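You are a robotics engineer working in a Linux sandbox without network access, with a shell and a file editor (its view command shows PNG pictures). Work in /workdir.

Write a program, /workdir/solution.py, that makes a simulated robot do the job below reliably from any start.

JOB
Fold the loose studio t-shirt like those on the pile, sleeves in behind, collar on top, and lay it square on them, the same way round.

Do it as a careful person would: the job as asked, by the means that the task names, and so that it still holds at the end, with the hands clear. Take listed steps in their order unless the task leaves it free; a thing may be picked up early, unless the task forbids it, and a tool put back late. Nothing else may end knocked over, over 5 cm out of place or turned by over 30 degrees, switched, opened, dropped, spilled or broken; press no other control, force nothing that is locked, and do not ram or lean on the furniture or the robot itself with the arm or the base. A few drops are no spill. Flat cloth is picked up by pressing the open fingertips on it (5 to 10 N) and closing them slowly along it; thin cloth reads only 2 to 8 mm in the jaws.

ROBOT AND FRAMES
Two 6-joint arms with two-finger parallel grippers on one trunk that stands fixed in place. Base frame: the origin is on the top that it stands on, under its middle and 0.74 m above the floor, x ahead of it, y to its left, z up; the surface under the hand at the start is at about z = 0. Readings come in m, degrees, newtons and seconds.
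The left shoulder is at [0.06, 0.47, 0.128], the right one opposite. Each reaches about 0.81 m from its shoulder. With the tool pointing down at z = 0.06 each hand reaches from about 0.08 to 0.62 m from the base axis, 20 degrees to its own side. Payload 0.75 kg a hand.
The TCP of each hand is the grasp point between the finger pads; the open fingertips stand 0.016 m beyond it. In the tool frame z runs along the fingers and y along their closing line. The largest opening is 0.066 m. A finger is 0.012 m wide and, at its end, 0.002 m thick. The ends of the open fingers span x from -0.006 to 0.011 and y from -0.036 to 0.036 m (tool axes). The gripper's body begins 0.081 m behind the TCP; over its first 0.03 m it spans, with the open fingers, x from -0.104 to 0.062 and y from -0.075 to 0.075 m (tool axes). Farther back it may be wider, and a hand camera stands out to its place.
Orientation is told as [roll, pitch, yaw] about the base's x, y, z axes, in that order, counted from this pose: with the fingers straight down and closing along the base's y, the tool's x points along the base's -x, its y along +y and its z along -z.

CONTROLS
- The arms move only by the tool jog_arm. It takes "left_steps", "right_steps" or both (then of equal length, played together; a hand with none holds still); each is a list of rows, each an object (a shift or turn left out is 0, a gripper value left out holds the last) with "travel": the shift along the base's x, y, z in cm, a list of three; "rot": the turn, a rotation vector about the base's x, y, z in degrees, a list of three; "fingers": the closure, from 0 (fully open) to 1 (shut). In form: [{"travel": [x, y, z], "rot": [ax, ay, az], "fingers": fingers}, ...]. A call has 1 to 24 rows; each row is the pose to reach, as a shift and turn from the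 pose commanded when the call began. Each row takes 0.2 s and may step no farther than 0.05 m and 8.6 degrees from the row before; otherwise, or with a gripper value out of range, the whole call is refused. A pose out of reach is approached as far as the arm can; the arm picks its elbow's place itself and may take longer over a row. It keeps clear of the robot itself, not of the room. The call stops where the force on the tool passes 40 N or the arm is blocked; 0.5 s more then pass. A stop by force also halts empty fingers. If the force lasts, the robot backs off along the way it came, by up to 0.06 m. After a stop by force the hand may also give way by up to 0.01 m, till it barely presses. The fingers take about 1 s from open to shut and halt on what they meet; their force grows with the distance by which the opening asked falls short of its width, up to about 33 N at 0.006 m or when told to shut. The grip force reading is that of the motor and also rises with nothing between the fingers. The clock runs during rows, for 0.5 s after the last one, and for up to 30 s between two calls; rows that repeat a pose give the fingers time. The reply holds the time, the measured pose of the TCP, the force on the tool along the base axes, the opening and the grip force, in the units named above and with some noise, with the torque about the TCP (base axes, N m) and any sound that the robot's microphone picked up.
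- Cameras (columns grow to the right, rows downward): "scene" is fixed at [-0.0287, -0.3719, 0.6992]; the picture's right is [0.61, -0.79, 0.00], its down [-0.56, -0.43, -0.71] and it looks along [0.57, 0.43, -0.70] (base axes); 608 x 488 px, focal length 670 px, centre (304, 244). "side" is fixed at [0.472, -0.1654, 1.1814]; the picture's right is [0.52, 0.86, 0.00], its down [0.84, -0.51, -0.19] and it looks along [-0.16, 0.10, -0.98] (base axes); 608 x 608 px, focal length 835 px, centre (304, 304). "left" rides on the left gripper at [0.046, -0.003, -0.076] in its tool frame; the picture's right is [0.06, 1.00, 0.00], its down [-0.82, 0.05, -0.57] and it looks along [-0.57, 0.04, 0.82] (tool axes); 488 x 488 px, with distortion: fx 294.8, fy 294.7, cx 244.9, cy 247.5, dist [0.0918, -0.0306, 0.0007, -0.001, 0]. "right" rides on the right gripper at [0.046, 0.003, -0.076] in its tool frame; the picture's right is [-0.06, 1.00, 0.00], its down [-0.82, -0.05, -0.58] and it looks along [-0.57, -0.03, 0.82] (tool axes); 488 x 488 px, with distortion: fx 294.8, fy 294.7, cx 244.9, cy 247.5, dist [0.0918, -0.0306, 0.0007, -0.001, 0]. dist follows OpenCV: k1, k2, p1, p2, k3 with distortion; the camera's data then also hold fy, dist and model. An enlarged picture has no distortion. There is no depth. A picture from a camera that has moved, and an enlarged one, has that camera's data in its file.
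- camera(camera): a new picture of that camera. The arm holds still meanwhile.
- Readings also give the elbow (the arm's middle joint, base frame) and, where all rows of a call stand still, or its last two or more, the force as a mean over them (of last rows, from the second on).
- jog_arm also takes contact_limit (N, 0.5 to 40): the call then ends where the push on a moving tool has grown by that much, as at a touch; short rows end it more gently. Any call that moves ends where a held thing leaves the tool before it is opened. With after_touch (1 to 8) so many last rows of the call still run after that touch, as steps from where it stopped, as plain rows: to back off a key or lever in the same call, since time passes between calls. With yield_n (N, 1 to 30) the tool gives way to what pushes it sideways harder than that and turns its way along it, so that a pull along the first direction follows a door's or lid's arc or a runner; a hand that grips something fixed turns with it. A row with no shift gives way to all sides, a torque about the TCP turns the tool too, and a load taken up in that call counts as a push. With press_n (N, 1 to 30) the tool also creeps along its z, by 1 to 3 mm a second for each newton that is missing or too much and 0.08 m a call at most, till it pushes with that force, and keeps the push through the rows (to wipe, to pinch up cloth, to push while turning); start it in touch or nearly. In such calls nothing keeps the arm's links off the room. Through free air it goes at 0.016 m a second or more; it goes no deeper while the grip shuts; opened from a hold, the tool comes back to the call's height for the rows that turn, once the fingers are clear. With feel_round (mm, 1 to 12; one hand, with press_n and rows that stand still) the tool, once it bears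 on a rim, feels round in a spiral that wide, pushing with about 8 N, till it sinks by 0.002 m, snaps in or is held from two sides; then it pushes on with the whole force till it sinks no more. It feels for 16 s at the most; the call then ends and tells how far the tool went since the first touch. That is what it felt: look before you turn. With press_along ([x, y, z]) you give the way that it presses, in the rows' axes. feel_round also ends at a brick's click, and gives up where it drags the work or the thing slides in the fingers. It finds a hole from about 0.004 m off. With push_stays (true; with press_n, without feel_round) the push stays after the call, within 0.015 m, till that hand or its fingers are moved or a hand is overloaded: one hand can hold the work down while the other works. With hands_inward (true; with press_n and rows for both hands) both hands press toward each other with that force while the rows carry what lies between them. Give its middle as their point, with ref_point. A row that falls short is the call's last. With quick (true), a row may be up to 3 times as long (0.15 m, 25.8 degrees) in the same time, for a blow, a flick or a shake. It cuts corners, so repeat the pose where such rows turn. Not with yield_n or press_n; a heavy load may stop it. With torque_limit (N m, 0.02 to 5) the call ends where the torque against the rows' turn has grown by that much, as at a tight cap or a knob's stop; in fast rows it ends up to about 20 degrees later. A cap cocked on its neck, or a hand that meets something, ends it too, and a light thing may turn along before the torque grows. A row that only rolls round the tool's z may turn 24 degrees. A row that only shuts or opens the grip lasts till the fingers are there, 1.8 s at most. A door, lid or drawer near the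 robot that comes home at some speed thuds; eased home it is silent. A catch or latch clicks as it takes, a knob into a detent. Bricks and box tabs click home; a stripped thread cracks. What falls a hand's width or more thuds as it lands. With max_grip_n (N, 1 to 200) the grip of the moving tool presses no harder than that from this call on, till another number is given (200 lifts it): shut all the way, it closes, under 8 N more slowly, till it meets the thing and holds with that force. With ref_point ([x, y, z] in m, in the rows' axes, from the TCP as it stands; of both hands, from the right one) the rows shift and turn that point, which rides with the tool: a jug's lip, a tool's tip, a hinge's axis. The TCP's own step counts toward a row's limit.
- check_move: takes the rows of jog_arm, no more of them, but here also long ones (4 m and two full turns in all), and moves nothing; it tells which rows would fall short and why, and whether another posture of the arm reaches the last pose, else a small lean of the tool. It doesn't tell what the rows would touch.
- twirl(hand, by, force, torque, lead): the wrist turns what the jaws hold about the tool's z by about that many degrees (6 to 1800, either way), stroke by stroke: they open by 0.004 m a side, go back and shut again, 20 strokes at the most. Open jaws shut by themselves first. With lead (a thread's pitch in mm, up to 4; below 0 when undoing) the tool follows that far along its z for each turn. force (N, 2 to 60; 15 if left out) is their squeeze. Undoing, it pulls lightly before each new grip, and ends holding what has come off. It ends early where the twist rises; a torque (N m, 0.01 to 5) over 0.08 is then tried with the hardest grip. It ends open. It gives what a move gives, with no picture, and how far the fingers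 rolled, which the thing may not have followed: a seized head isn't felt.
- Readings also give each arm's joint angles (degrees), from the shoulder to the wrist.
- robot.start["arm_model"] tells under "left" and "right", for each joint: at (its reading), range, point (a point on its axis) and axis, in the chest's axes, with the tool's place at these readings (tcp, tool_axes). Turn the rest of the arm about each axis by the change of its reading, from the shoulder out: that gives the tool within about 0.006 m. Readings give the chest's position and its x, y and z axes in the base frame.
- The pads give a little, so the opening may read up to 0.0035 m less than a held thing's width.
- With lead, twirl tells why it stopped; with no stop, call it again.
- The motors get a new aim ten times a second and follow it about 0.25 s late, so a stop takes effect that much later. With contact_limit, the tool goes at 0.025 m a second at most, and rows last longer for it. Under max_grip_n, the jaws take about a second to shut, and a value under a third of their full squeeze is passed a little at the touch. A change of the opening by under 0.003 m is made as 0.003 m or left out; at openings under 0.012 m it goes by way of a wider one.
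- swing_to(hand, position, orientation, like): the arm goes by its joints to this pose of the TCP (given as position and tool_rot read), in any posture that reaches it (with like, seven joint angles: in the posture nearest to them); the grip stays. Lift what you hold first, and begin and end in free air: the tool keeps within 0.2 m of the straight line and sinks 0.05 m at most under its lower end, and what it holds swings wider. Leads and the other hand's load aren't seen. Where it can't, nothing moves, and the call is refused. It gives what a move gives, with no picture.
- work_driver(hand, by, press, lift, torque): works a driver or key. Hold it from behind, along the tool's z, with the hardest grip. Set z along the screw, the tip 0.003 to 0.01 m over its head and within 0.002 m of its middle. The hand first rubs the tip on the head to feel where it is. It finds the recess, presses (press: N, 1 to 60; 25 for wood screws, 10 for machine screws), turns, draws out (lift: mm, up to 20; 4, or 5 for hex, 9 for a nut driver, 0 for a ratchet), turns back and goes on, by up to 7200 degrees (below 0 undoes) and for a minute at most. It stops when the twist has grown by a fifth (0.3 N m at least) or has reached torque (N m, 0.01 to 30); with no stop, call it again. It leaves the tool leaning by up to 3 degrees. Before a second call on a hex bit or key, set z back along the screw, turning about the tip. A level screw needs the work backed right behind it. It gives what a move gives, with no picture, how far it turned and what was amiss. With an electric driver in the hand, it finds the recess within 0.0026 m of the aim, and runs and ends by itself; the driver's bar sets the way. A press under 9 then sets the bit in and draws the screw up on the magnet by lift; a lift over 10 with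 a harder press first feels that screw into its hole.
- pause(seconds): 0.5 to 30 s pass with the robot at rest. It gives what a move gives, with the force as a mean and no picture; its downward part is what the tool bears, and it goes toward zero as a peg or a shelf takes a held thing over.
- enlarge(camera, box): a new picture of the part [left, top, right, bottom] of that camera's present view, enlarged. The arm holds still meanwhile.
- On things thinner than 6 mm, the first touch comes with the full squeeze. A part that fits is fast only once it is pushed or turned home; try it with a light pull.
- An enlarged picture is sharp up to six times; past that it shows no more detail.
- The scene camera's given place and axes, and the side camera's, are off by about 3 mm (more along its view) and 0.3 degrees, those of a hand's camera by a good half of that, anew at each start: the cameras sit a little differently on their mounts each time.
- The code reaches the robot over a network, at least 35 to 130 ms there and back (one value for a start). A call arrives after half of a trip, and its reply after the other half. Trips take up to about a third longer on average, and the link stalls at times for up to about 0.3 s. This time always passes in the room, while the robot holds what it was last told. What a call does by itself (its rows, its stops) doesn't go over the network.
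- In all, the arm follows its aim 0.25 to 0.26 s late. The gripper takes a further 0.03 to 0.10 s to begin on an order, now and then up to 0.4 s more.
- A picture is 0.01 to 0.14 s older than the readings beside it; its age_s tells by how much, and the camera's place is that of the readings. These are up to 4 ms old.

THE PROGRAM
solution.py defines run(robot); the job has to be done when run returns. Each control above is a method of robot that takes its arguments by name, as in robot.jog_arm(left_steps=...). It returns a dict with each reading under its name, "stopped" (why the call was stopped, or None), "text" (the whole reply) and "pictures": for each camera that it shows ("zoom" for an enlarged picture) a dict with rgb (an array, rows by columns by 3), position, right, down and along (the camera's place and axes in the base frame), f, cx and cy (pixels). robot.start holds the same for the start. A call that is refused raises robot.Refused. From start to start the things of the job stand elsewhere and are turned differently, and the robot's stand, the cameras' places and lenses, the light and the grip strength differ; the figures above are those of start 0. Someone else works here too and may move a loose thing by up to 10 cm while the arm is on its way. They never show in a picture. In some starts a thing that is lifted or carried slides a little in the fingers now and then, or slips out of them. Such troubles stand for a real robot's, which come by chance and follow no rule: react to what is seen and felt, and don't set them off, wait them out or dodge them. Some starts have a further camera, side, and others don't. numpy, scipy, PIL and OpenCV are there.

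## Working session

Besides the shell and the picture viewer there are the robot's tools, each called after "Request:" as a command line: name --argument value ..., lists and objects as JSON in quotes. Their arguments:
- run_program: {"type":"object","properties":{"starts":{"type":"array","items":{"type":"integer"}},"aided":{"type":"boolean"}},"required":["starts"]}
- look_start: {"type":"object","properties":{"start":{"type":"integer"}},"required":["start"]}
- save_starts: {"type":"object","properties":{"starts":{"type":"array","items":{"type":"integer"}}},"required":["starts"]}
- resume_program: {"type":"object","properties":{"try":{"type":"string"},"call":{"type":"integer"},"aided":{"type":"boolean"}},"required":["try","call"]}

Start 0 reads:
clock: 0.0
left_position: [0.3517, 0.0448, 0.2049]
left_tool_rot: [0.7, 0.4, -0.1]
left_contact_force: [-0.5, 0.0, -1.3]
left_wrist_torque: [-0.03, 0.0, 0.0]
left_grip_width: 0.066
left_grasp_force: 0.0
left_joint angles: [55.6, 36.9, 0.0, 39.2, 0.0, 104.9, 55.4]
left_elbow: [0.189, 0.282, 0.332]
right_position: [0.3611, -0.2765, 0.2082]
right_tool_rot: [-0.4, 0.5, 0.1]
right_contact_force: [1.3, -0.4, 0.1]
right_wrist_torque: [0.01, -0.01, -0.03]
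right_grip_width: 0.066
right_grasp_force: 0.1
right_joint angles: [32.8, 0.2, 0.0, 93.6, 0.0, 86.8, 32.7]
right_elbow: [0.1111, -0.4369, 0.428]
chest position: [0.0, 0.0, 0.128]
chest axes: [[1.0, 0.0, 0.0], [0.0, 1.0, 0.0], [0.0, 0.0, 1.0]]
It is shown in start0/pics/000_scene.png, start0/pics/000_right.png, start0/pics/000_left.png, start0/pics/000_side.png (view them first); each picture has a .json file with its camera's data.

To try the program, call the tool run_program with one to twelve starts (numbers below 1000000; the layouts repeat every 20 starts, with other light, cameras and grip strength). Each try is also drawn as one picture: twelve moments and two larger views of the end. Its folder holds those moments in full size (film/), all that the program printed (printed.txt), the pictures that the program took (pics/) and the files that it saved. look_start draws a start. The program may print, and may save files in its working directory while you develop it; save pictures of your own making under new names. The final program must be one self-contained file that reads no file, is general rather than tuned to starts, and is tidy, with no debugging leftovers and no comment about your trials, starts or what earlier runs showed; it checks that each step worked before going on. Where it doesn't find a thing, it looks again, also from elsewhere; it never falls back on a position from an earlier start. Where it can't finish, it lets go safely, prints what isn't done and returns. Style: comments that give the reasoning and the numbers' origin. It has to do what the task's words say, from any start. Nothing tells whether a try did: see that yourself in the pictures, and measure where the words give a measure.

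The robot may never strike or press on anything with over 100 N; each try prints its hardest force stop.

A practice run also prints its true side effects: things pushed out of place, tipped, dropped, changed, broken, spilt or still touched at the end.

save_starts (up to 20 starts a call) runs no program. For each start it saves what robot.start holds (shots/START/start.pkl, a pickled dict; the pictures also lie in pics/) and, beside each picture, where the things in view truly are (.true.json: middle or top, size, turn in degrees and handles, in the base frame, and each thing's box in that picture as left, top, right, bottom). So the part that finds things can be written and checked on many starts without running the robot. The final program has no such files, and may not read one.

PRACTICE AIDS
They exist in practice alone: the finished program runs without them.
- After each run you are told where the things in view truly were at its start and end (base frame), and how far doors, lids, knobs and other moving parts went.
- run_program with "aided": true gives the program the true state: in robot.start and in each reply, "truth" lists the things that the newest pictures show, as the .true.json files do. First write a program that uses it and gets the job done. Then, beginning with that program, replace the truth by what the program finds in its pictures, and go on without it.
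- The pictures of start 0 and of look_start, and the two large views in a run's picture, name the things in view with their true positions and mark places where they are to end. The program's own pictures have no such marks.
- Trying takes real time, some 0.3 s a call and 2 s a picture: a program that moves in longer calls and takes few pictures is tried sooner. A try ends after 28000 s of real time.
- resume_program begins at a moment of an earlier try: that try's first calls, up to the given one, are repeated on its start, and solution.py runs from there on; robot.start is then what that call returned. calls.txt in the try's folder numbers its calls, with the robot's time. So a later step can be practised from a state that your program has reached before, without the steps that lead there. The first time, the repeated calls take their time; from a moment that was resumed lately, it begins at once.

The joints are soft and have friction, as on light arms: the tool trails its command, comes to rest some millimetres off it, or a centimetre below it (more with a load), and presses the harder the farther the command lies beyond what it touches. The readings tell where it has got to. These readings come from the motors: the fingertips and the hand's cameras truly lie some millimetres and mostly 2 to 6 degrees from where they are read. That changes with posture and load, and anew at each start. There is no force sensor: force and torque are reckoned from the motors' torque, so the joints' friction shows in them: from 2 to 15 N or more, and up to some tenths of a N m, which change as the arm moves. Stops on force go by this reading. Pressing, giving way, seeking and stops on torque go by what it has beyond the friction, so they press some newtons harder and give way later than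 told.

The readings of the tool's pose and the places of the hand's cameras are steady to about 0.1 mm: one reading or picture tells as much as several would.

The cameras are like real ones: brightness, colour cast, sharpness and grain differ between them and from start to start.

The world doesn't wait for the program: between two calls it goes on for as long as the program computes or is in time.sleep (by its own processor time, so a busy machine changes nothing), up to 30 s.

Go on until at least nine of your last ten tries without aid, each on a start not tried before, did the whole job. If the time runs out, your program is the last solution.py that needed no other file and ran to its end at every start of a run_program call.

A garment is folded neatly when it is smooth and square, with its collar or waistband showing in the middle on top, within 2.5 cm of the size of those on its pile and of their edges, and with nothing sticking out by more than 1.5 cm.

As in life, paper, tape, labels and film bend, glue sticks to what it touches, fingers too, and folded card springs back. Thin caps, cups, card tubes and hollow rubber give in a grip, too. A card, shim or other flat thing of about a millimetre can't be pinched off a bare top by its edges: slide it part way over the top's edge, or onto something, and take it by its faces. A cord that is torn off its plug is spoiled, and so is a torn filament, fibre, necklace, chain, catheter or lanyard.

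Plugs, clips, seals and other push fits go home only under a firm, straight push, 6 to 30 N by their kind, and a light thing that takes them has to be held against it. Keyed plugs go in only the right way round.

```bash
cd /workdir; ls -laR . | head -50; for f in start0/pics/*.json; do echo $f; cat $f; echo; done; nproc; free -g; python3 -V; pip list 2>/dev/null
```

```text
.:
total 16
drwxr-xr-x  4 agent agent 4096 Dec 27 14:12 .
drwxr-xr-x 22 root  root  4096 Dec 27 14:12 ..
drwxr-xr-x  2 agent agent 4096 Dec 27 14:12 pics
drwxr-xr-x  3 agent agent 4096 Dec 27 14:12 start0

./pics:
total 8
drwxr-xr-x 2 agent agent 4096 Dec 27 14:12 .
drwxr-xr-x 4 agent agent 4096 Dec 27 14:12 ..

./start0:
total 12
drwxr-xr-x 3 agent agent 4096 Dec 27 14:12 .
drwxr-xr-x 4 agent agent 4096 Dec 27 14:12 ..
drwxr-xr-x 2 agent agent 4096 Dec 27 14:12 pics

./start0/pics:
total 1416
drwxr-xr-x 2 agent agent   4096 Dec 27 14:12 .
drwxr-xr-x 3 agent agent   4096 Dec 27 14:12 ..
-rw-r--r-- 1 agent agent    275 Jan  1  1970 000_left.json
-rw-r--r-- 1 agent agent 269670 Jan  1  1970 000_left.png
-rw-r--r-- 1 agent agent    278 Jan  1  1970 000_right.json
-rw-r--r-- 1 agent agent 247047 Jan  1  1970 000_right.png
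-rw-r--r-- 1 agent agent    199 Jan  1  1970 000_scene.json
-rw-r--r-- 1 agent agent 395837 Jan  1  1970 000_scene.png
-rw-r--r-- 1 agent agent    197 Jan  1  1970 000_side.json
-rw-r--r-- 1 agent agent 504169 Jan  1  1970 000_side.png
start0/pics/000_left.json
{"position": [0.3056, 0.0397, 0.2812], "right": [-0.0595, 0.9981, 0.013], "down": [0.8208, 0.0416, 0.5698], "along": [0.5682, 0.0447, -0.8217], "f": 294.8, "cx": 244.9, "cy": 247.5, "fy": 294.7, "dist": [0.0918, -0.0306, 0.0007, -0.001, 0], "model": "radial", "age_s": 0.026}
start0/pics/000_right.json
{"position": [0.3159, -0.2734, 0.2828], "right": [0.0575, 0.9984, -0.0072], "down": [0.8212, -0.0433, 0.569], "along": [0.5677, -0.0386, -0.8224], "f": 294.8, "cx": 244.9, "cy": 247.5, "fy": 294.7, "dist": [0.0918, -0.0306, 0.0007, -0.001, 0], "model": "radial", "age_s": 0.048}
start0/pics/000_scene.json
{"position": [-0.0287, -0.3719, 0.6992], "right": [0.6081, -0.7938, 0.0], "down": [-0.5558, -0.4257, -0.714], "along": [0.5668, 0.4342, -0.7001], "f": 670.4, "cx": 304.0, "cy": 244.0, "age_s": 0.037}
start0/pics/000_side.json
{"position": [0.472, -0.1654, 1.1814], "right": [0.5167, 0.8561, 0.0], "down": [0.8403, -0.5072, -0.1913], "along": [-0.1638, 0.0989, -0.9815], "f": 835.2, "cx": 304.0, "cy": 304.0, "age_s": 0.052}
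2
               total        used        free      shared  buff/cache   available
Mem:               3           0           3           0           0           3
Swap:              0           0           0
Python 3.13.15
```

View /workdir/start0/pics/000_scene.png

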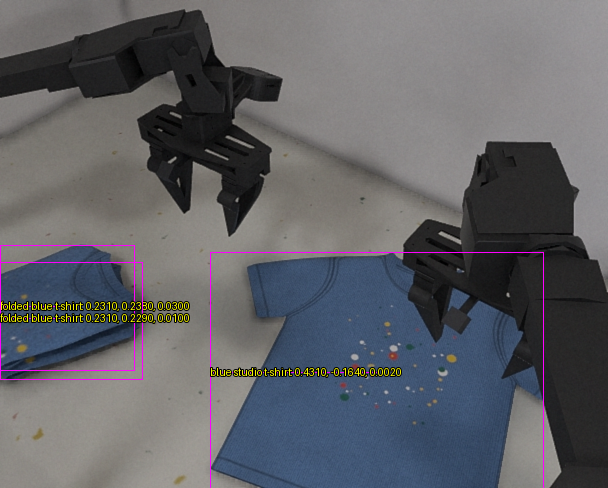

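View /workdir/start0/pics/000_side.png

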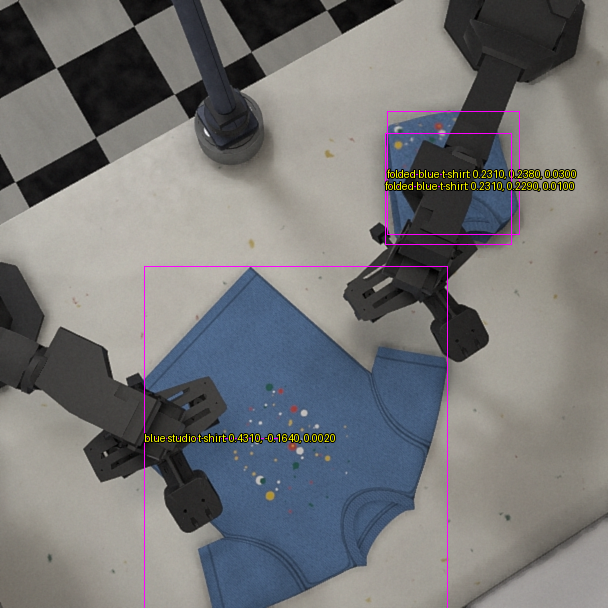

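View /workdir/start0/pics/000_left.png

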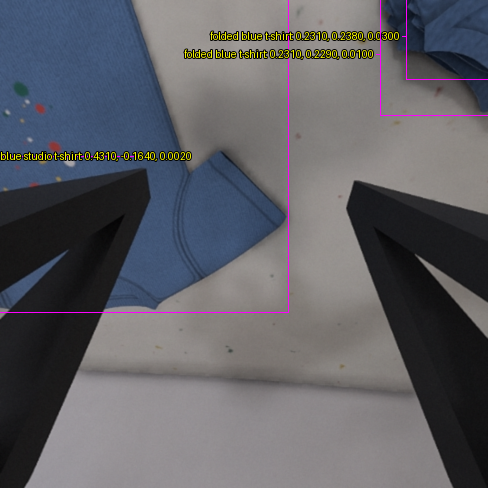

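View /workdir/start0/pics/000_right.png

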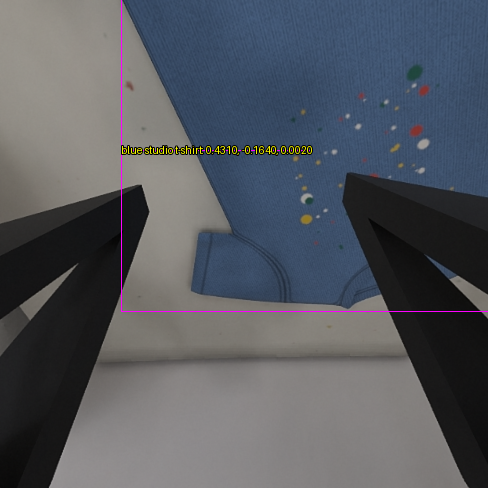

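Request:
save_starts --starts '[0,1,2,3,4,5,6,7,8,9,10,11,12,13,14,15,16,17,18,19]'

```text
shots/0: start.pkl, pics/000_scene.true.json, pics/000_right.true.json, pics/000_left.true.json, pics/000_side.true.json
shots/1: start.pkl, pics/000_scene.true.json, pics/000_right.true.json, pics/000_left.true.json, pics/000_side.true.json
shots/2: start.pkl, pics/000_scene.true.json, pics/000_right.true.json, pics/000_left.true.json, pics/000_side.true.json
shots/3: start.pkl, pics/000_scene.true.json, pics/000_right.true.json, pics/000_left.true.json, pics/000_side.true.json
shots/4: start.pkl, pics/000_scene.true.json, pics/000_right.true.json, pics/000_left.true.json, pics/000_side.true.json
shots/5: start.pkl, pics/000_scene.true.json, pics/000_right.true.json, pics/000_left.true.json, pics/000_side.true.json
shots/6: start.pkl, pics/000_scene.true.json, pics/000_right.true.json, pics/000_left.true.json, pics/000_side.true.json
shots/7: start.pkl, pics/000_scene.true.json, pics/000_right.true.json, pics/000_left.true.json, pics/000_side.true.json
shots/8: start.pkl, pics/000_scene.true.json, pics/000_right.true.json, pics/000_left.true.json, pics/000_side.true.json
shots/9: start.pkl, pics/000_scene.true.json, pics/000_right.true.json, pics/000_left.true.json, pics/000_side.true.json
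shots/10: start.pkl, pics/000_scene.true.json, pics/000_right.true.json, pics/000_left.true.json, pics/000_side.true.json
shots/11: start.pkl, pics/000_scene.true.json, pics/000_right.true.json, pics/000_left.true.json, pics/000_side.true.json
shots/12: start.pkl, pics/000_scene.true.json, pics/000_right.true.json, pics/000_left.true.json, pics/000_side.true.json
shots/13: start.pkl, pics/000_scene.true.json, pics/000_right.true.json, pics/000_left.true.json, pics/000_side.true.json
shots/14: start.pkl, pics/000_scene.true.json, pics/000_right.true.json, pics/000_left.true.json, pics/000_side.true.json
shots/15: start.pkl, pics/000_scene.true.json, pics/000_right.true.json, pics/000_left.true.json, pics/000_side.true.json
shots/16: start.pkl, pics/000_scene.true.json, pics/000_right.true.json, pics/000_left.true.json, pics/000_side.true.json
shots/17: start.pkl, pics/000_scene.true.json, pics/000_right.true.json, pics/000_left.true.json, pics/000_side.true.json
shots/18: start.pkl, pics/000_scene.true.json, pics/000_right.true.json, pics/000_left.true.json, pics/000_side.true.json
shots/19: start.pkl, pics/000_scene.true.json, pics/000_right.true.json, pics/000_left.true.json, pics/000_side.true.json
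```

```bash
cd /workdir; ls -R shots/0; cat shots/0/pics/000_side.true.json; python3 -c "
import pickle,numpy as np
s=pickle.load(open('shots/0/start.pkl','rb'))
for k,v in s.items():
    if k=='pictures':
        for c,p in v.items(): print(c,{a:(b.shape if a=='rgb' else b) for a,b in p.items()})
    else: print(k,':',v)
"; python3 -c "
import cv2,scipy,numpy,PIL;print(cv2.__version__,scipy.__version__,numpy.__version__)
import importlib
for m in ['matplotlib','mujoco','skimage','sklearn','torch','numba']:
    try: importlib.import_module(m);print(m,'ok')
    except Exception as e: print(m,'no')
"; which gcc g++ cc
```

```text
shots/0:
pics
start.pkl

shots/0/pics:
000_left.json
000_left.png
000_left.true.json
000_right.json
000_right.png
000_right.true.json
000_scene.json
000_scene.png
000_scene.true.json
000_side.json
000_side.png
000_side.true.json
{"time_s": 0.0, "things": [{"name": "blue studio t-shirt", "centre": [0.431, -0.164, 0.002], "corners": [[0.462, 0.086, 0.003], [0.192, -0.079, 0.002], [0.279, -0.367, 0.002], [0.595, -0.355, 0.003]], "top_z": 0.009, "own_corners": [[0.192, -0.079, 0.002], [0.279, -0.367, 0.002], [0.595, -0.355, 0.003], [0.462, 0.086, 0.003]], "lies_open": 1.0, "neck": [0.604, -0.112, 0.002], "box": [144, 266, 447, 608]}, {"name": "folded blue t-shirt", "centre": [0.231, 0.238, 0.03], "size": [0.18, 0.199, 0.02], "yaw": -111.0, "tilt": 0, "foot_top_z": [0.02, 0.041], "box": [387, 111, 519, 234]}, {"name": "folded blue t-shirt", "centre": [0.231, 0.229, 0.01], "size": [0.18, 0.199, 0.02], "yaw": -114.0, "tilt": 0, "foot_top_z": [-0.002, 0.022], "box": [385, 133, 511, 244]}]}stopped : None
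text : clock: 0.0
left_position: [0.3517, 0.0448, 0.2049]
left_tool_rot: [0.7, 0.4, -0.1]
left_contact_force: [-0.5, 0.0, -1.3]
left_wrist_torque: [-0.03, 0.0, 0.0]
left_grip_width: 0.066
left_grasp_force: 0.0
left_joint angles: [55.6, 36.9, 0.0, 39.2, 0.0, 104.9, 55.4]
left_elbow: [0.189, 0.282, 0.332]
right_position: [0.3611, -0.2765, 0.2082]
right_tool_rot: [-0.4, 0.5, 0.1]
right_contact_force: [1.3, -0.4, 0.1]
right_wrist_torque: [0.01, -0.01, -0.03]
right_grip_width: 0.066
right_grasp_force: 0.1
right_joint angles: [32.8, 0.2, 0.0, 93.6, 0.0, 86.8, 32.7]
right_elbow: [0.1111, -0.4369, 0.428]
chest position: [0.0, 0.0, 0.128]
chest axes: [[1.0, 0.0, 0.0], [0.0, 1.0, 0.0], [0.0, 0.0, 1.0]]
clock : 0.0
left_position : [0.3517, 0.0448, 0.2049]
left_tool_rot : [0.7, 0.4, -0.1]
left_contact_force : [-0.5, 0.0, -1.3]
left_wrist_torque : [-0.03, 0.0, 0.0]
left_grip_width : 0.066
left_grasp_force : 0.0
left_joint angles : [55.6, 36.9, 0.0, 39.2, 0.0, 104.9, 55.4]
left_elbow : [0.189, 0.282, 0.332]
right_position : [0.3611, -0.2765, 0.2082]
right_tool_rot : [-0.4, 0.5, 0.1]
right_contact_force : [1.3, -0.4, 0.1]
right_wrist_torque : [0.01, -0.01, -0.03]
right_grip_width : 0.066
right_grasp_force : 0.1
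right_joint angles : [32.8, 0.2, 0.0, 93.6, 0.0, 86.8, 32.7]
right_elbow : [0.1111, -0.4369, 0.428]
chest position : [0.0, 0.0, 0.128]
chest axes : [[1.0, 0.0, 0.0], [0.0, 1.0, 0.0], [0.0, 0.0, 1.0]]
scene {'position': array([-0.0287, -0.3719,  0.6992]), 'right': array([ 0.6081, -0.7938,  0.    ]), 'down': array([-0.5558, -0.4257, -0.714 ]), 'along': array([ 0.5668,  0.4342, -0.7001]), 'f': 670.4, 'cx': 304.0, 'cy': 244.0, 'age_s': 0.037, 'rgb': (488, 608, 3)}
right {'position': array([ 0.3159, -0.2734,  0.2828]), 'right': array([ 0.0575,  0.9984, -0.0072]), 'down': array([ 0.8212, -0.0433,  0.569 ]), 'along': array([ 0.5677, -0.0386, -0.8224]), 'f': 294.8, 'cx': 244.9, 'cy': 247.5, 'fy': 294.7, 'dist': array([ 0.0918, -0.0306,  0.0007, -0.001 ,  0.    ]), 'model': 'radial', 'age_s': 0.048, 'rgb': (488, 488, 3)}
left {'position': array([0.3056, 0.0397, 0.2812]), 'right': array([-0.0595,  0.9981,  0.013 ]), 'down': array([0.8208, 0.0416, 0.5698]), 'along': array([ 0.5682,  0.0447, -0.8217]), 'f': 294.8, 'cx': 244.9, 'cy': 247.5, 'fy': 294.7, 'dist': array([ 0.0918, -0.0306,  0.0007, -0.001 ,  0.    ]), 'model': 'radial', 'age_s': 0.026, 'rgb': (488, 488, 3)}
side {'position': array([ 0.472 , -0.1654,  1.1814]), 'right': array([0.5167, 0.8561, 0.    ]), 'down': array([ 0.8403, -0.5072, -0.1913]), 'along': array([-0.1638,  0.0989, -0.9815]), 'f': 835.2, 'cx': 304.0, 'cy': 304.0, 'age_s': 0.052, 'rgb': (608, 608, 3)}
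arm_model : {'left': {'at': [55.56, 36.86, 0.0, 39.16, -0.04, 104.86, 55.44], 'range': [[-175.0, 175.0], [-104.0, 70.0], [0.0, 0.0], [2.0, 178.0], [-175.0, 175.0], [-105.0, 126.0], [-175.0, 175.0]], 'point': [[0.06, 0.47, -0.048], [0.06, 0.47, 0.0], [0.06, 0.47, 0.0], [0.1887, 0.2823, 0.2043], [0.2985, 0.1222, 0.2527], [0.3534, 0.0422, 0.2768], [0.3525, 0.0436, 0.1721]], 'axis': [[0.0, 0.0, -1.0], [0.8247, 0.5655, 0.0], [0.0, 0.0, 0.0], [0.8247, 0.5655, 0.0], [-0.5488, 0.8003, -0.2416], [0.8246, 0.5657, 0.0006], [0.0082, -0.013, 0.9999]], 'slides': [False, False, False, False, False, False, False], 'tcp': [0.3518, 0.0448, 0.0771], 'tool_axes': [[-1.0, 0.0012, 0.0074], [0.0013, 0.9999, 0.013], [-0.0074, 0.013, -0.9999]]}, 'right': {'at': [32.76, 0.19, 0.0, 93.64, -0.02, 86.81, 32.65], 'range': [[-175.0, 175.0], [-104.0, 70.0], [0.0, 0.0], [2.0, 178.0], [-175.0, 175.0], [-105.0, 126.0], [-175.0, 175.0]], 'point': [[0.06, -0.47, -0.048], [0.06, -0.47, 0.0], [0.06, -0.47, 0.0], [0.1109, -0.4372, 0.2998], [0.2787, -0.3293, 0.2865], [0.3626, -0.2753, 0.2798], [0.3617, -0.2759, 0.1751]], 'axis': [[0.0, 0.0, 1.0], [-0.5411, 0.8409, 0.0], [0.0, 0.0, 0.0], [-0.5411, 0.8409, 0.0], [0.8391, 0.5399, -0.0667], [-0.5411, 0.8409, -0.0004], [-0.0091, -0.0063, -0.9999]], 'slides': [False, False, False, False, False, False, False], 'tcp': [0.3609, -0.2765, 0.0801], 'tool_axes': [[-1.0, -0.0011, 0.0083], [-0.0012, 1.0, -0.0063], [-0.0083, -0.0063, -0.9999]]}}
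4.12.0 1.16.1 2.3.5
matplotlib no
mujoco ok
skimage no
sklearn no
torch no
numba nowhich: no gcc in (/usr/local/sbin:/usr/local/bin:/usr/sbin:/usr/bin:/sbin:/bin)
which: no g++ in (/usr/local/sbin:/usr/local/bin:/usr/sbin:/usr/bin:/sbin:/bin)
which: no cc in (/usr/local/sbin:/usr/local/bin:/usr/sbin:/usr/bin:/sbin:/bin)
```

```bash
cd /workdir; mkdir -p view; cat > ov.py <<'E'
import pickle,json,cv2,numpy as np
for cam in ['scene','side']:
    ims=[]
    for i in range(20):
        s=pickle.load(open(f'shots/{i}/start.pkl','rb'))
        im=s['pictures'][cam]['rgb'][:,:,::-1].copy() if cam in s['pictures'] else np.zeros((608,608,3),np.uint8)
        im=cv2.resize(im,(380,305 if cam=='scene' else 380),interpolation=cv2.INTER_AREA)
        cv2.putText(im,str(i),(5,25),0,0.9,(0,255,255),2)
        ims.append(im)
    cv2.imwrite(f'view/all_{cam}.png',np.vstack([np.hstack(ims[r*5:r*5+5]) for r in range(4)]))
for i in range(20):
    s=pickle.load(open(f'shots/{i}/start.pkl','rb'))
    print(i,list(s['pictures']),s['left_position'],s['right_position'],s['pictures']['scene']['position'],s['pictures']['scene']['f'],s['pictures']['side']['position'] if 'side' in s['pictures'] else None)
    T={}
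    for c in s['pictures']:
        for t in json.load(open(f'shots/{i}/pics/000_{c}.true.json'))['things']:
            t.pop('box');T[json.dumps(t)]=1
    for t in T: print('   ',t)
E
python3 ov.py
```

```text
0 ['scene', 'right', 'left', 'side'] [0.3517, 0.0448, 0.2049] [0.3611, -0.2765, 0.2082] [-0.0287 -0.3719  0.6992] 670.4 [ 0.472  -0.1654  1.1814]Traceback (most recent call last):
  File "/workdir/ov.py", line 17, in <module>
    t.pop('box');T[json.dumps(t)]=1
    ~~~~~^^^^^^^
KeyError: 'box'
```

View /workdir/view/all_scene.png

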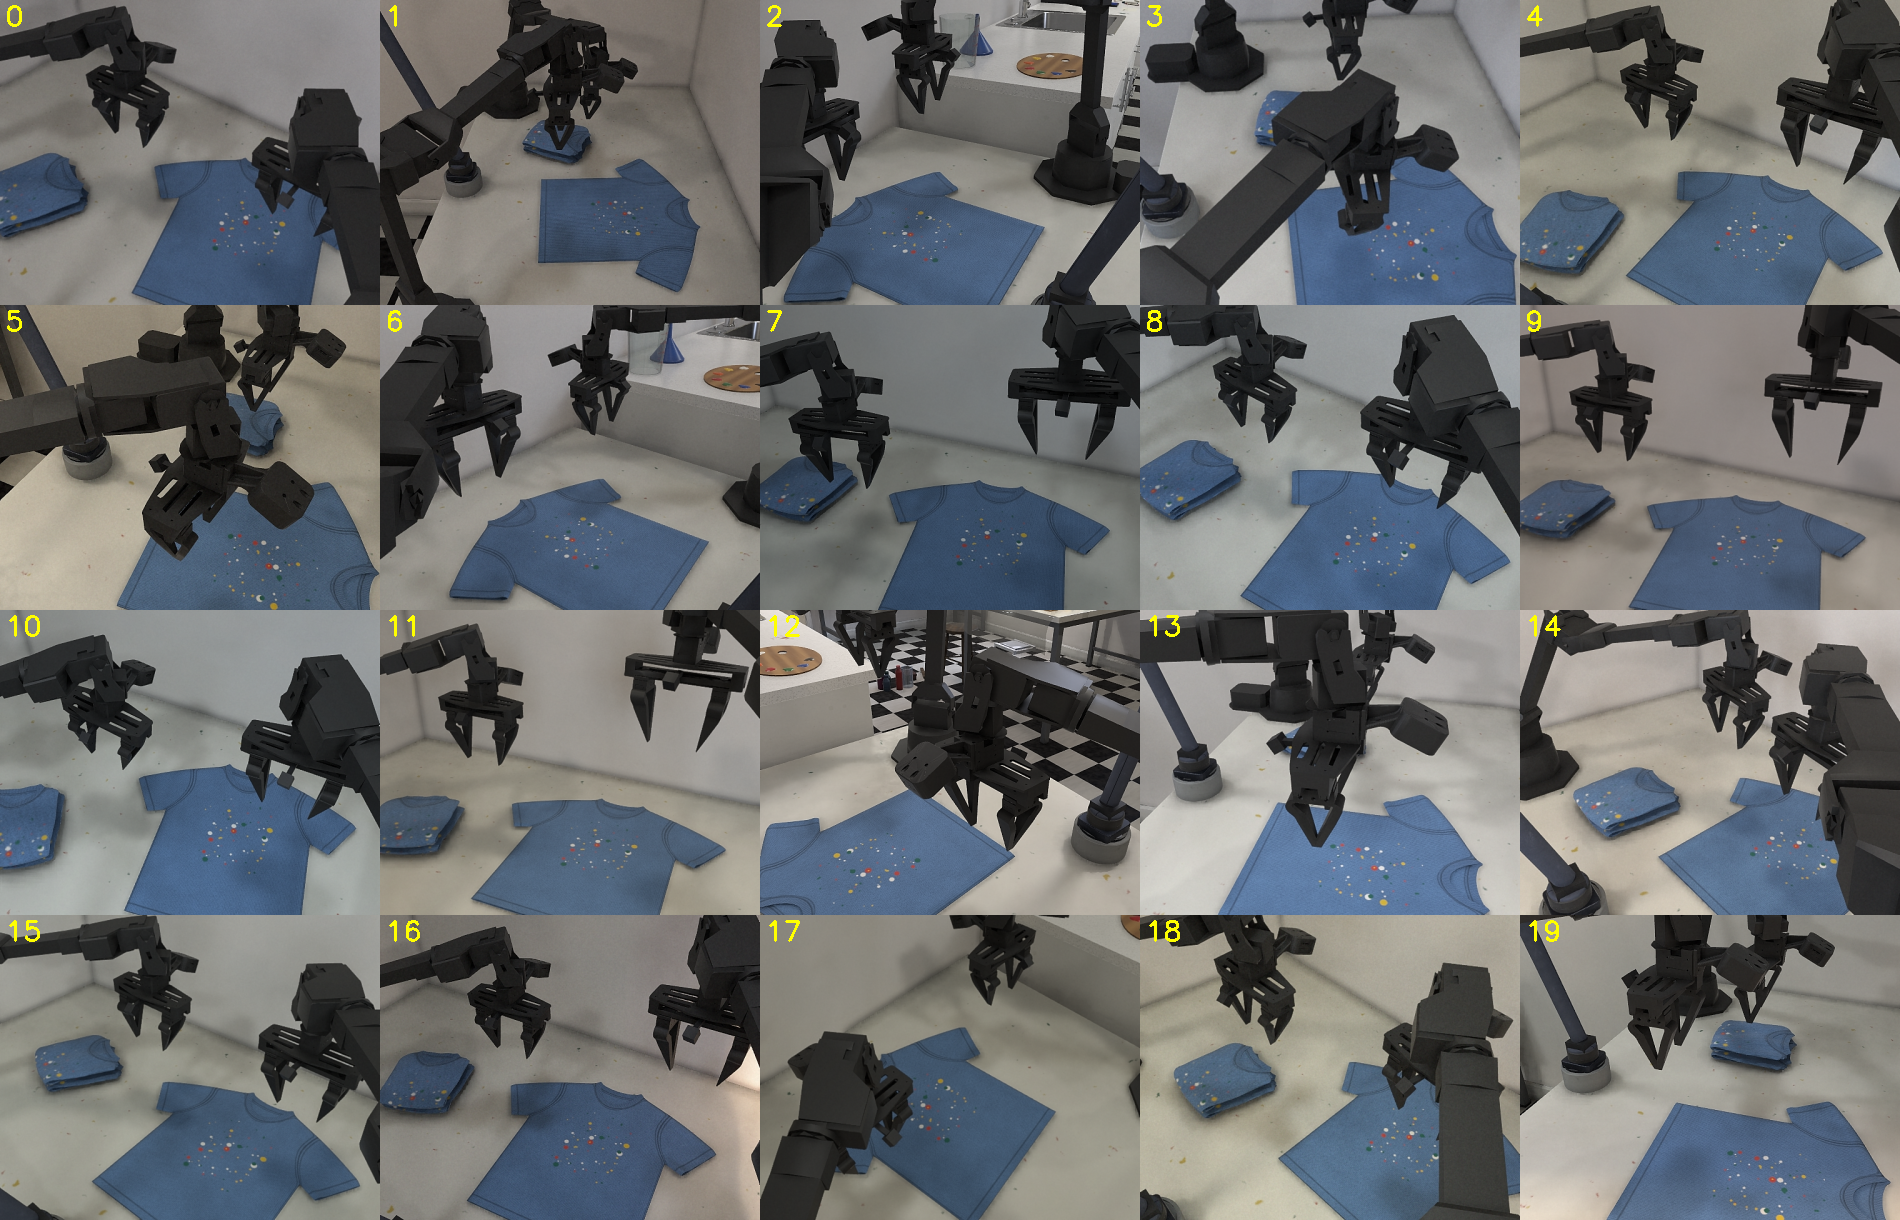

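View /workdir/view/all_side.png

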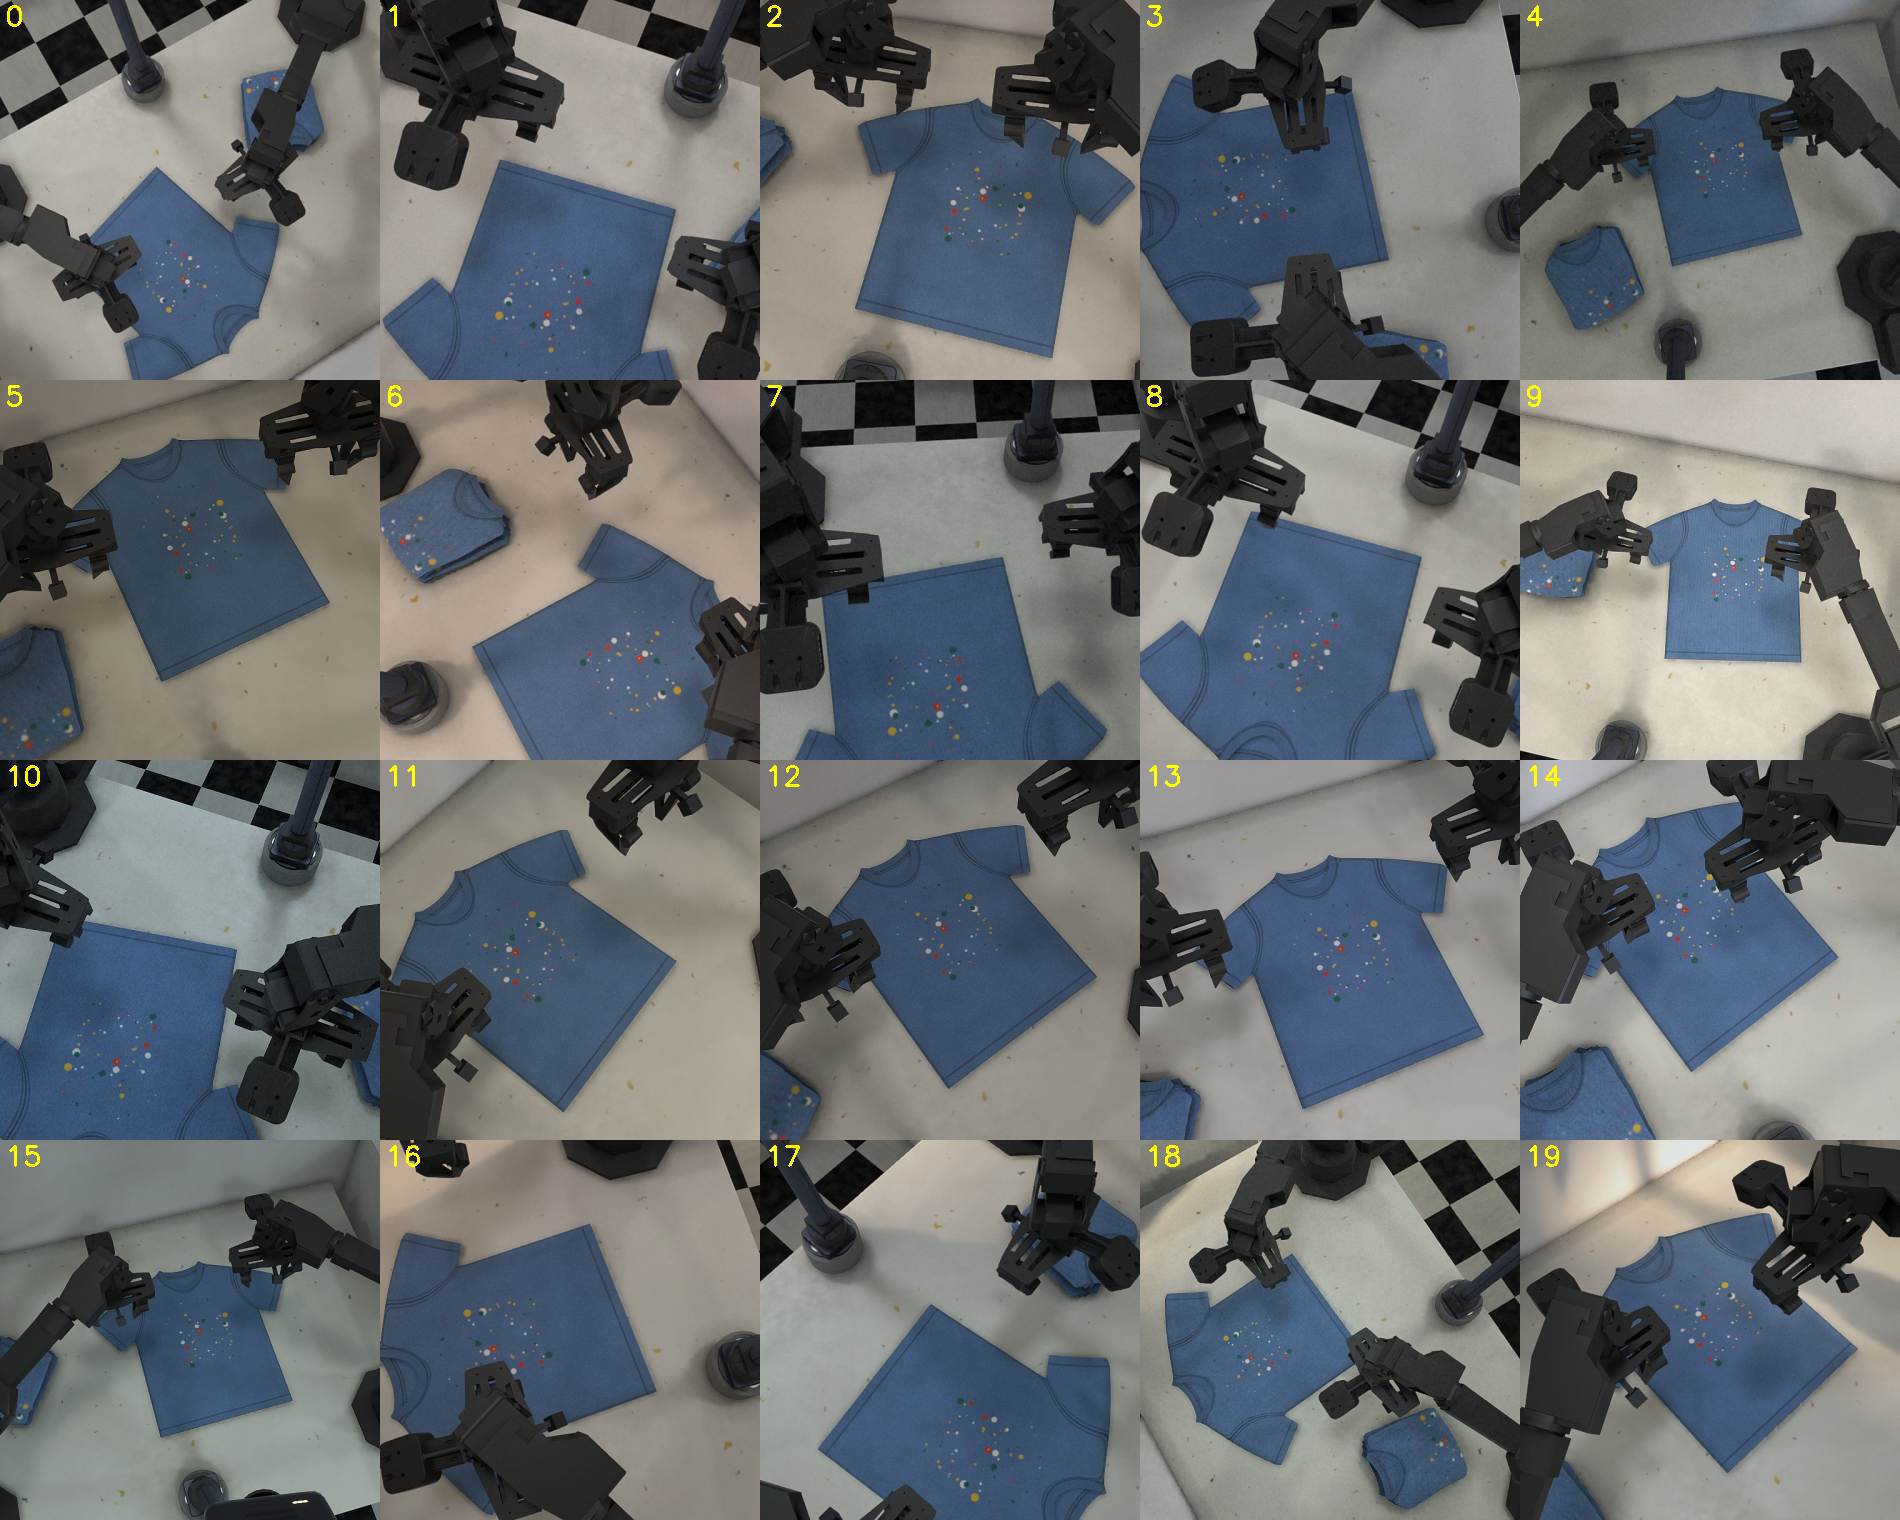

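```bash
cd /workdir; cat > ov2.py <<'E'
import pickle,json,cv2,numpy as np
for i in range(20):
    s=pickle.load(open(f'shots/{i}/start.pkl','rb'))
    print(i,len(s['pictures']),'L',s['left_position'],'R',s['right_position'],'sh',s['arm_model']['left']['point'][1],s['arm_model']['right']['point'][1],s['chest position'])
    T={}
    for c in s['pictures']:
        for t in json.load(open(f'shots/{i}/pics/000_{c}.true.json'))['things']:
            t.pop('box',None);t.pop('corners',None);T[json.dumps(t)]=t
    seen=set()
    for t in T.values():
        key=(t['name'],tuple(t.get('centre',[])))
        if key in seen: continue
        seen.add(key)
        if 'own_corners' in t:
            c=np.array(t['own_corners'])[:,:2]
            h=c[0]-c[1]; 
            print('    shirt',t['centre'][:2],'neck',t['neck'][:2],'hem',c[0],c[1],'sl',c[2],c[3],'w %.3f'%np.linalg.norm(h),'len %.3f'%np.linalg.norm(np.array(t['neck'][:2])-(c[0]+c[1])/2),'yaw %.0f'%(np.degrees(np.arctan2(h[1],h[0]))-90))
        elif 'size' in t: print('    ',t['name'],t['centre'],t['size'],t['yaw'],t.get('foot_top_z'))
        else: print('    ',t)
E
python3 ov2.py
```

```text
0 4 L [0.3517, 0.0448, 0.2049] R [0.3611, -0.2765, 0.2082] sh [0.06, 0.47, 0.0] [0.06, -0.47, 0.0] [0.0, 0.0, 0.128]
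    shirt [0.431, -0.164] neck [0.604, -0.112] hem [ 0.192 -0.079] [ 0.279 -0.367] sl [ 0.595 -0.355] [0.462 0.086] w 0.301 len 0.385 yaw 17
     folded blue t-shirt [0.231, 0.238, 0.03] [0.18, 0.199, 0.02] -111.0 [0.02, 0.041]
     folded blue t-shirt [0.231, 0.229, 0.01] [0.18, 0.199, 0.02] -114.0 [-0.002, 0.022]
1 4 L [0.3423, 0.0919, 0.2073] R [0.2877, -0.2072, 0.314] sh [0.06, 0.47, 0.0] [0.06, -0.47, 0.0] [-0.0001, 0.0, 0.128]
    shirt [0.427, -0.1] neck [0.607, -0.087] hem [0.212 0.036] [ 0.233 -0.264] sl [ 0.544 -0.322] [0.512 0.137] w 0.301 len 0.385 yaw 4
     folded blue t-shirt [0.249, 0.219, 0.03] [0.18, 0.199, 0.02] -107.0 [0.02, 0.041]
     folded blue t-shirt [0.249, 0.21, 0.01] [0.18, 0.199, 0.02] -110.0 [-0.002, 0.022]
2 4 L [0.3502, 0.0525, 0.2057] R [0.306, -0.1787, 0.2603] sh [0.06, 0.47, 0.0] [0.06, -0.47, 0.0] [0.0001, -0.0001, 0.128]
    shirt [0.302, -0.11] neck [0.482, -0.121] hem [0.106 0.053] [ 0.088 -0.248] sl [ 0.388 -0.346] [0.417 0.113] w 0.302 len 0.386 yaw -3
     folded blue t-shirt [0.308, 0.332, 0.03] [0.18, 0.199, 0.02] -111.0 [0.02, 0.041]
     folded blue t-shirt [0.307, 0.323, 0.01] [0.18, 0.199, 0.02] -113.0 [-0.002, 0.022]
3 4 L [0.3311, 0.1264, 0.2531] R [0.3227, -0.1456, 0.2072] sh [0.06, 0.47, 0.0] [0.06, -0.47, 0.0] [0.0, 0.0, 0.128]
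    shirt [0.431, -0.099] neck [0.61, -0.085] hem [0.215 0.037] [ 0.237 -0.264] sl [ 0.548 -0.321] [0.515 0.138] w 0.302 len 0.385 yaw 4
     folded blue t-shirt [0.255, 0.233, 0.03] [0.18, 0.199, 0.02] -102.0 [0.02, 0.041]
     folded blue t-shirt [0.257, 0.225, 0.01] [0.18, 0.199, 0.02] -104.0 [-0.002, 0.022]
4 4 L [0.3502, 0.0548, 0.2058] R [0.3145, -0.2759, 0.2844] sh [0.06, 0.47, 0.0] [0.06, -0.47, 0.0] [0.0, 0.0001, 0.1278]
    shirt [0.379, -0.144] neck [0.558, -0.13] hem [ 0.163 -0.008] [ 0.185 -0.309] sl [ 0.496 -0.366] [0.463 0.093] w 0.302 len 0.385 yaw 4
     folded blue t-shirt [0.168, 0.162, 0.03] [0.18, 0.199, 0.02] -70.0 [0.02, 0.041]
     folded blue t-shirt [0.175, 0.161, 0.01] [0.18, 0.199, 0.02] -73.0 [-0.002, 0.022]
5 4 L [0.3331, 0.12, 0.2074] R [0.354, -0.2229, 0.2374] sh [0.06, 0.47, 0.0] [0.06, -0.47, 0.0] [0.0001, -0.0002, 0.1281]
    shirt [0.42, -0.084] neck [0.599, -0.065] hem [0.2   0.045] [ 0.232 -0.255] sl [ 0.544 -0.302] [0.496 0.156] w 0.302 len 0.385 yaw 6
     folded blue t-shirt [0.248, 0.261, 0.03] [0.18, 0.199, 0.02] -86.0 [0.02, 0.041]
     folded blue t-shirt [0.255, 0.255, 0.01] [0.18, 0.199, 0.02] -89.0 [-0.002, 0.022]
6 4 L [0.3363, 0.1115, 0.2395] R [0.3549, -0.2205, 0.2083] sh [0.06, 0.47, 0.0] [0.06, -0.47, 0.0] [-0.0, -0.0001, 0.1279]
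    shirt [0.32, -0.099] neck [0.5, -0.088] hem [0.107 0.04 ] [ 0.124 -0.261] sl [ 0.434 -0.323] [0.407 0.137] w 0.301 len 0.385 yaw 3
     folded blue t-shirt [0.148, 0.265, 0.03] [0.18, 0.199, 0.02] -81.0 [0.02, 0.041]
     folded blue t-shirt [0.155, 0.263, 0.01] [0.18, 0.199, 0.02] -84.0 [-0.002, 0.022]
7 4 L [0.2897, 0.0095, 0.2054] R [0.3498, -0.3064, 0.2934] sh [0.06, 0.47, 0.0] [0.06, -0.47, 0.0] [0.0, -0.0, 0.1281]
    shirt [0.412, -0.194] neck [0.591, -0.172] hem [ 0.19 -0.07] [ 0.227 -0.369] sl [ 0.54 -0.41] [0.483 0.046] w 0.301 len 0.385 yaw 7
     folded blue t-shirt [0.419, 0.239, 0.03] [0.18, 0.199, 0.02] -92.0 [0.02, 0.041]
     folded blue t-shirt [0.425, 0.232, 0.01] [0.18, 0.199, 0.02] -95.0 [-0.002, 0.022]
8 4 L [0.3302, 0.1288, 0.2065] R [0.3037, -0.1817, 0.277] sh [0.06, 0.47, 0.0] [0.06, -0.47, 0.0] [-0.0002, -0.0, 0.1279]
    shirt [0.369, -0.095] neck [0.548, -0.074] hem [0.148 0.03 ] [ 0.183 -0.269] sl [ 0.496 -0.312] [0.442 0.145] w 0.301 len 0.385 yaw 7
     folded blue t-shirt [0.274, 0.321, 0.03] [0.18, 0.199, 0.02] -95.0 [0.02, 0.041]
     folded blue t-shirt [0.279, 0.314, 0.01] [0.18, 0.199, 0.02] -97.0 [-0.002, 0.022]
9 4 L [0.3451, 0.0805, 0.2065] R [0.3457, -0.2776, 0.2698] sh [0.06, 0.47, 0.0] [0.06, -0.47, 0.0] [0.0, 0.0, 0.128]
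    shirt [0.426, -0.149] neck [0.603, -0.116] hem [ 0.196 -0.039] [ 0.252 -0.335] sl [ 0.568 -0.357] [0.482 0.096] w 0.301 len 0.386 yaw 11
     folded blue t-shirt [0.37, 0.262, 0.03] [0.18, 0.199, 0.02] -85.0 [0.02, 0.041]
     folded blue t-shirt [0.377, 0.257, 0.01] [0.18, 0.199, 0.02] -87.0 [-0.002, 0.022]
10 4 L [0.3476, 0.0665, 0.2062] R [0.3471, -0.2338, 0.2572] sh [0.06, 0.47, 0.0] [0.06, -0.47, 0.0] [0.0, -0.0001, 0.1278]
    shirt [0.42, -0.146] neck [0.597, -0.116] hem [ 0.193 -0.032] [ 0.242 -0.328] sl [ 0.557 -0.357] [0.481 0.097] w 0.300 len 0.385 yaw 9
     folded blue t-shirt [0.24, 0.257, 0.03] [0.18, 0.199, 0.02] -55.0 [0.02, 0.041]
     folded blue t-shirt [0.247, 0.251, 0.01] [0.18, 0.199, 0.02] -58.0 [-0.002, 0.022]
11 4 L [0.3521, 0.0424, 0.2054] R [0.3461, -0.297, 0.2973] sh [0.06, 0.47, 0.0] [0.06, -0.47, 0.0] [0.0001, -0.0, 0.1279]
    shirt [0.427, -0.15] neck [0.607, -0.137] hem [ 0.212 -0.014] [ 0.233 -0.314] sl [ 0.544 -0.372] [0.512 0.087] w 0.301 len 0.385 yaw 4
     folded blue t-shirt [0.325, 0.23, 0.03] [0.18, 0.199, 0.02] -65.0 [0.02, 0.041]
     folded blue t-shirt [0.332, 0.229, 0.01] [0.18, 0.199, 0.02] -67.0 [-0.002, 0.022]
12 4 L [0.2898, 0.0137, 0.2052] R [0.2846, -0.3072, 0.3276] sh [0.06, 0.47, 0.0] [0.06, -0.47, 0.0] [0.0001, 0.0001, 0.128]
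    shirt [0.37, -0.194] neck [0.549, -0.174] hem [ 0.149 -0.068] [ 0.183 -0.368] sl [ 0.496 -0.411] [0.444 0.046] w 0.302 len 0.386 yaw 6
     folded blue t-shirt [0.264, 0.213, 0.03] [0.18, 0.199, 0.02] -59.0 [0.02, 0.041]
     folded blue t-shirt [0.271, 0.21, 0.01] [0.18, 0.199, 0.02] -62.0 [-0.002, 0.022]
13 4 L [0.3455, 0.0772, 0.2059] R [0.3695, -0.3203, 0.2349] sh [0.06, 0.47, 0.0] [0.06, -0.47, 0.0] [-0.0001, 0.0001, 0.1281]
    shirt [0.398, -0.153] neck [0.578, -0.146] hem [ 0.187 -0.01 ] [ 0.199 -0.311] sl [ 0.507 -0.379] [0.49  0.081] w 0.301 len 0.385 yaw 2
     folded blue t-shirt [0.223, 0.242, 0.03] [0.18, 0.199, 0.02] -113.0 [0.02, 0.041]
     folded blue t-shirt [0.222, 0.233, 0.01] [0.18, 0.199, 0.02] -116.0 [-0.002, 0.022]
14 4 L [0.3483, 0.0641, 0.2054] R [0.3188, -0.1539, 0.2077] sh [0.06, 0.47, 0.0] [0.06, -0.47, 0.0] [-0.0001, 0.0001, 0.128]
    shirt [0.392, -0.082] neck [0.571, -0.065] hem [0.174 0.05 ] [ 0.201 -0.25 ] sl [ 0.513 -0.302] [0.471 0.157] w 0.301 len 0.385 yaw 5
     folded blue t-shirt [0.196, 0.229, 0.03] [0.18, 0.199, 0.02] -86.0 [0.02, 0.041]
     folded blue t-shirt [0.203, 0.223, 0.01] [0.18, 0.199, 0.02] -89.0 [-0.002, 0.022]
15 4 L [0.3453, 0.0793, 0.206] R [0.3523, -0.2254, 0.2083] sh [0.06, 0.47, 0.0] [0.06, -0.47, 0.0] [-0.0002, 0.0001, 0.1278]
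    shirt [0.349, -0.095] neck [0.529, -0.093] hem [0.143 0.054] [ 0.145 -0.247] sl [ 0.452 -0.324] [0.448 0.136] w 0.301 len 0.385 yaw 0
     folded blue t-shirt [0.355, 0.353, 0.03] [0.18, 0.199, 0.02] -117.0 [0.02, 0.041]
     folded blue t-shirt [0.352, 0.344, 0.01] [0.18, 0.199, 0.02] -119.0 [-0.002, 0.022]
16 4 L [0.3521, 0.0407, 0.2056] R [0.3363, -0.3001, 0.2974] sh [0.06, 0.47, 0.0] [0.06, -0.47, 0.0] [0.0, 0.0001, 0.1279]
    shirt [0.35, -0.132] neck [0.529, -0.117] hem [0.133 0.002] [ 0.158 -0.298] sl [ 0.469 -0.353] [0.432 0.106] w 0.301 len 0.385 yaw 5
     folded blue t-shirt [0.325, 0.286, 0.03] [0.18, 0.199, 0.02] -68.0 [0.02, 0.041]
     folded blue t-shirt [0.332, 0.287, 0.01] [0.18, 0.199, 0.02] -70.0 [-0.002, 0.022]
17 4 L [0.3365, 0.111, 0.2059] R [0.4289, -0.2826, 0.2069] sh [0.06, 0.47, 0.0] [0.06, -0.47, 0.0] [-0.0001, 0.0002, 0.128]
    shirt [0.423, -0.089] neck [0.602, -0.068] hem [0.201 0.035] [ 0.237 -0.263] sl [ 0.551 -0.306] [0.495 0.151] w 0.300 len 0.386 yaw 7
     folded blue t-shirt [0.307, 0.305, 0.03] [0.18, 0.199, 0.02] -94.0 [0.02, 0.041]
     folded blue t-shirt [0.312, 0.298, 0.01] [0.18, 0.199, 0.02] -96.0 [-0.002, 0.022]
18 4 L [0.2833, 0.0629, 0.2668] R [0.3453, -0.2362, 0.256] sh [0.06, 0.47, 0.0] [0.06, -0.47, 0.0] [0.0001, -0.0, 0.1279]
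    shirt [0.457, -0.147] neck [0.637, -0.135] hem [ 0.243 -0.009] [ 0.262 -0.31 ] sl [ 0.572 -0.37 ] [0.543 0.089] w 0.302 len 0.385 yaw 4
     folded blue t-shirt [0.277, 0.237, 0.03] [0.18, 0.199, 0.02] -95.0 [0.02, 0.041]
     folded blue t-shirt [0.282, 0.23, 0.01] [0.18, 0.199, 0.02] -97.0 [-0.002, 0.022]
19 4 L [0.3497, 0.058, 0.2054] R [0.3013, -0.1864, 0.2471] sh [0.06, 0.47, 0.0] [0.06, -0.47, 0.0] [-0.0, -0.0001, 0.128]
    shirt [0.433, -0.141] neck [0.612, -0.126] hem [ 0.216 -0.007] [ 0.241 -0.307] sl [ 0.552 -0.362] [0.515 0.097] w 0.301 len 0.385 yaw 5
     folded blue t-shirt [0.299, 0.262, 0.03] [0.18, 0.199, 0.02] -84.0 [0.02, 0.041]
     folded blue t-shirt [0.306, 0.259, 0.01] [0.18, 0.199, 0.02] -87.0 [-0.002, 0.022]
```

```bash
cd /workdir; cat > ov3.py <<'E'
import pickle,json,cv2,numpy as np
ims=[]
for i,cam in [(6,'side'),(18,'side'),(4,'scene'),(14,'scene'),(8,'scene'),(19,'scene'),(15,'scene'),(16,'scene'),(18,'scene')]:
    s=pickle.load(open(f'shots/{i}/start.pkl','rb'))
    im=s['pictures'][cam]['rgb'][:,:,::-1].copy()
    b=[t['box'] for t in json.load(open(f'shots/{i}/pics/000_{cam}.true.json'))['things'] if 'size' in t][0]
    cx,cy=(b[0]+b[2])//2,(b[1]+b[3])//2
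    r=115
    p=cv2.copyMakeBorder(im,r,r,r,r,0)[cy:cy+2*r,cx:cx+2*r]
    p=cv2.resize(p,(600,600),interpolation=cv2.INTER_CUBIC)
    ims.append(np.clip(p*1.4,0,255).astype(np.uint8))
cv2.imwrite('view/piles.png',np.vstack([np.hstack(ims[r*3:r*3+3]) for r in range(3)]))
E
python3 ov3.py; python3 -c "import mujoco;print(mujoco.__version__)"
```

```text
3.10.0
```

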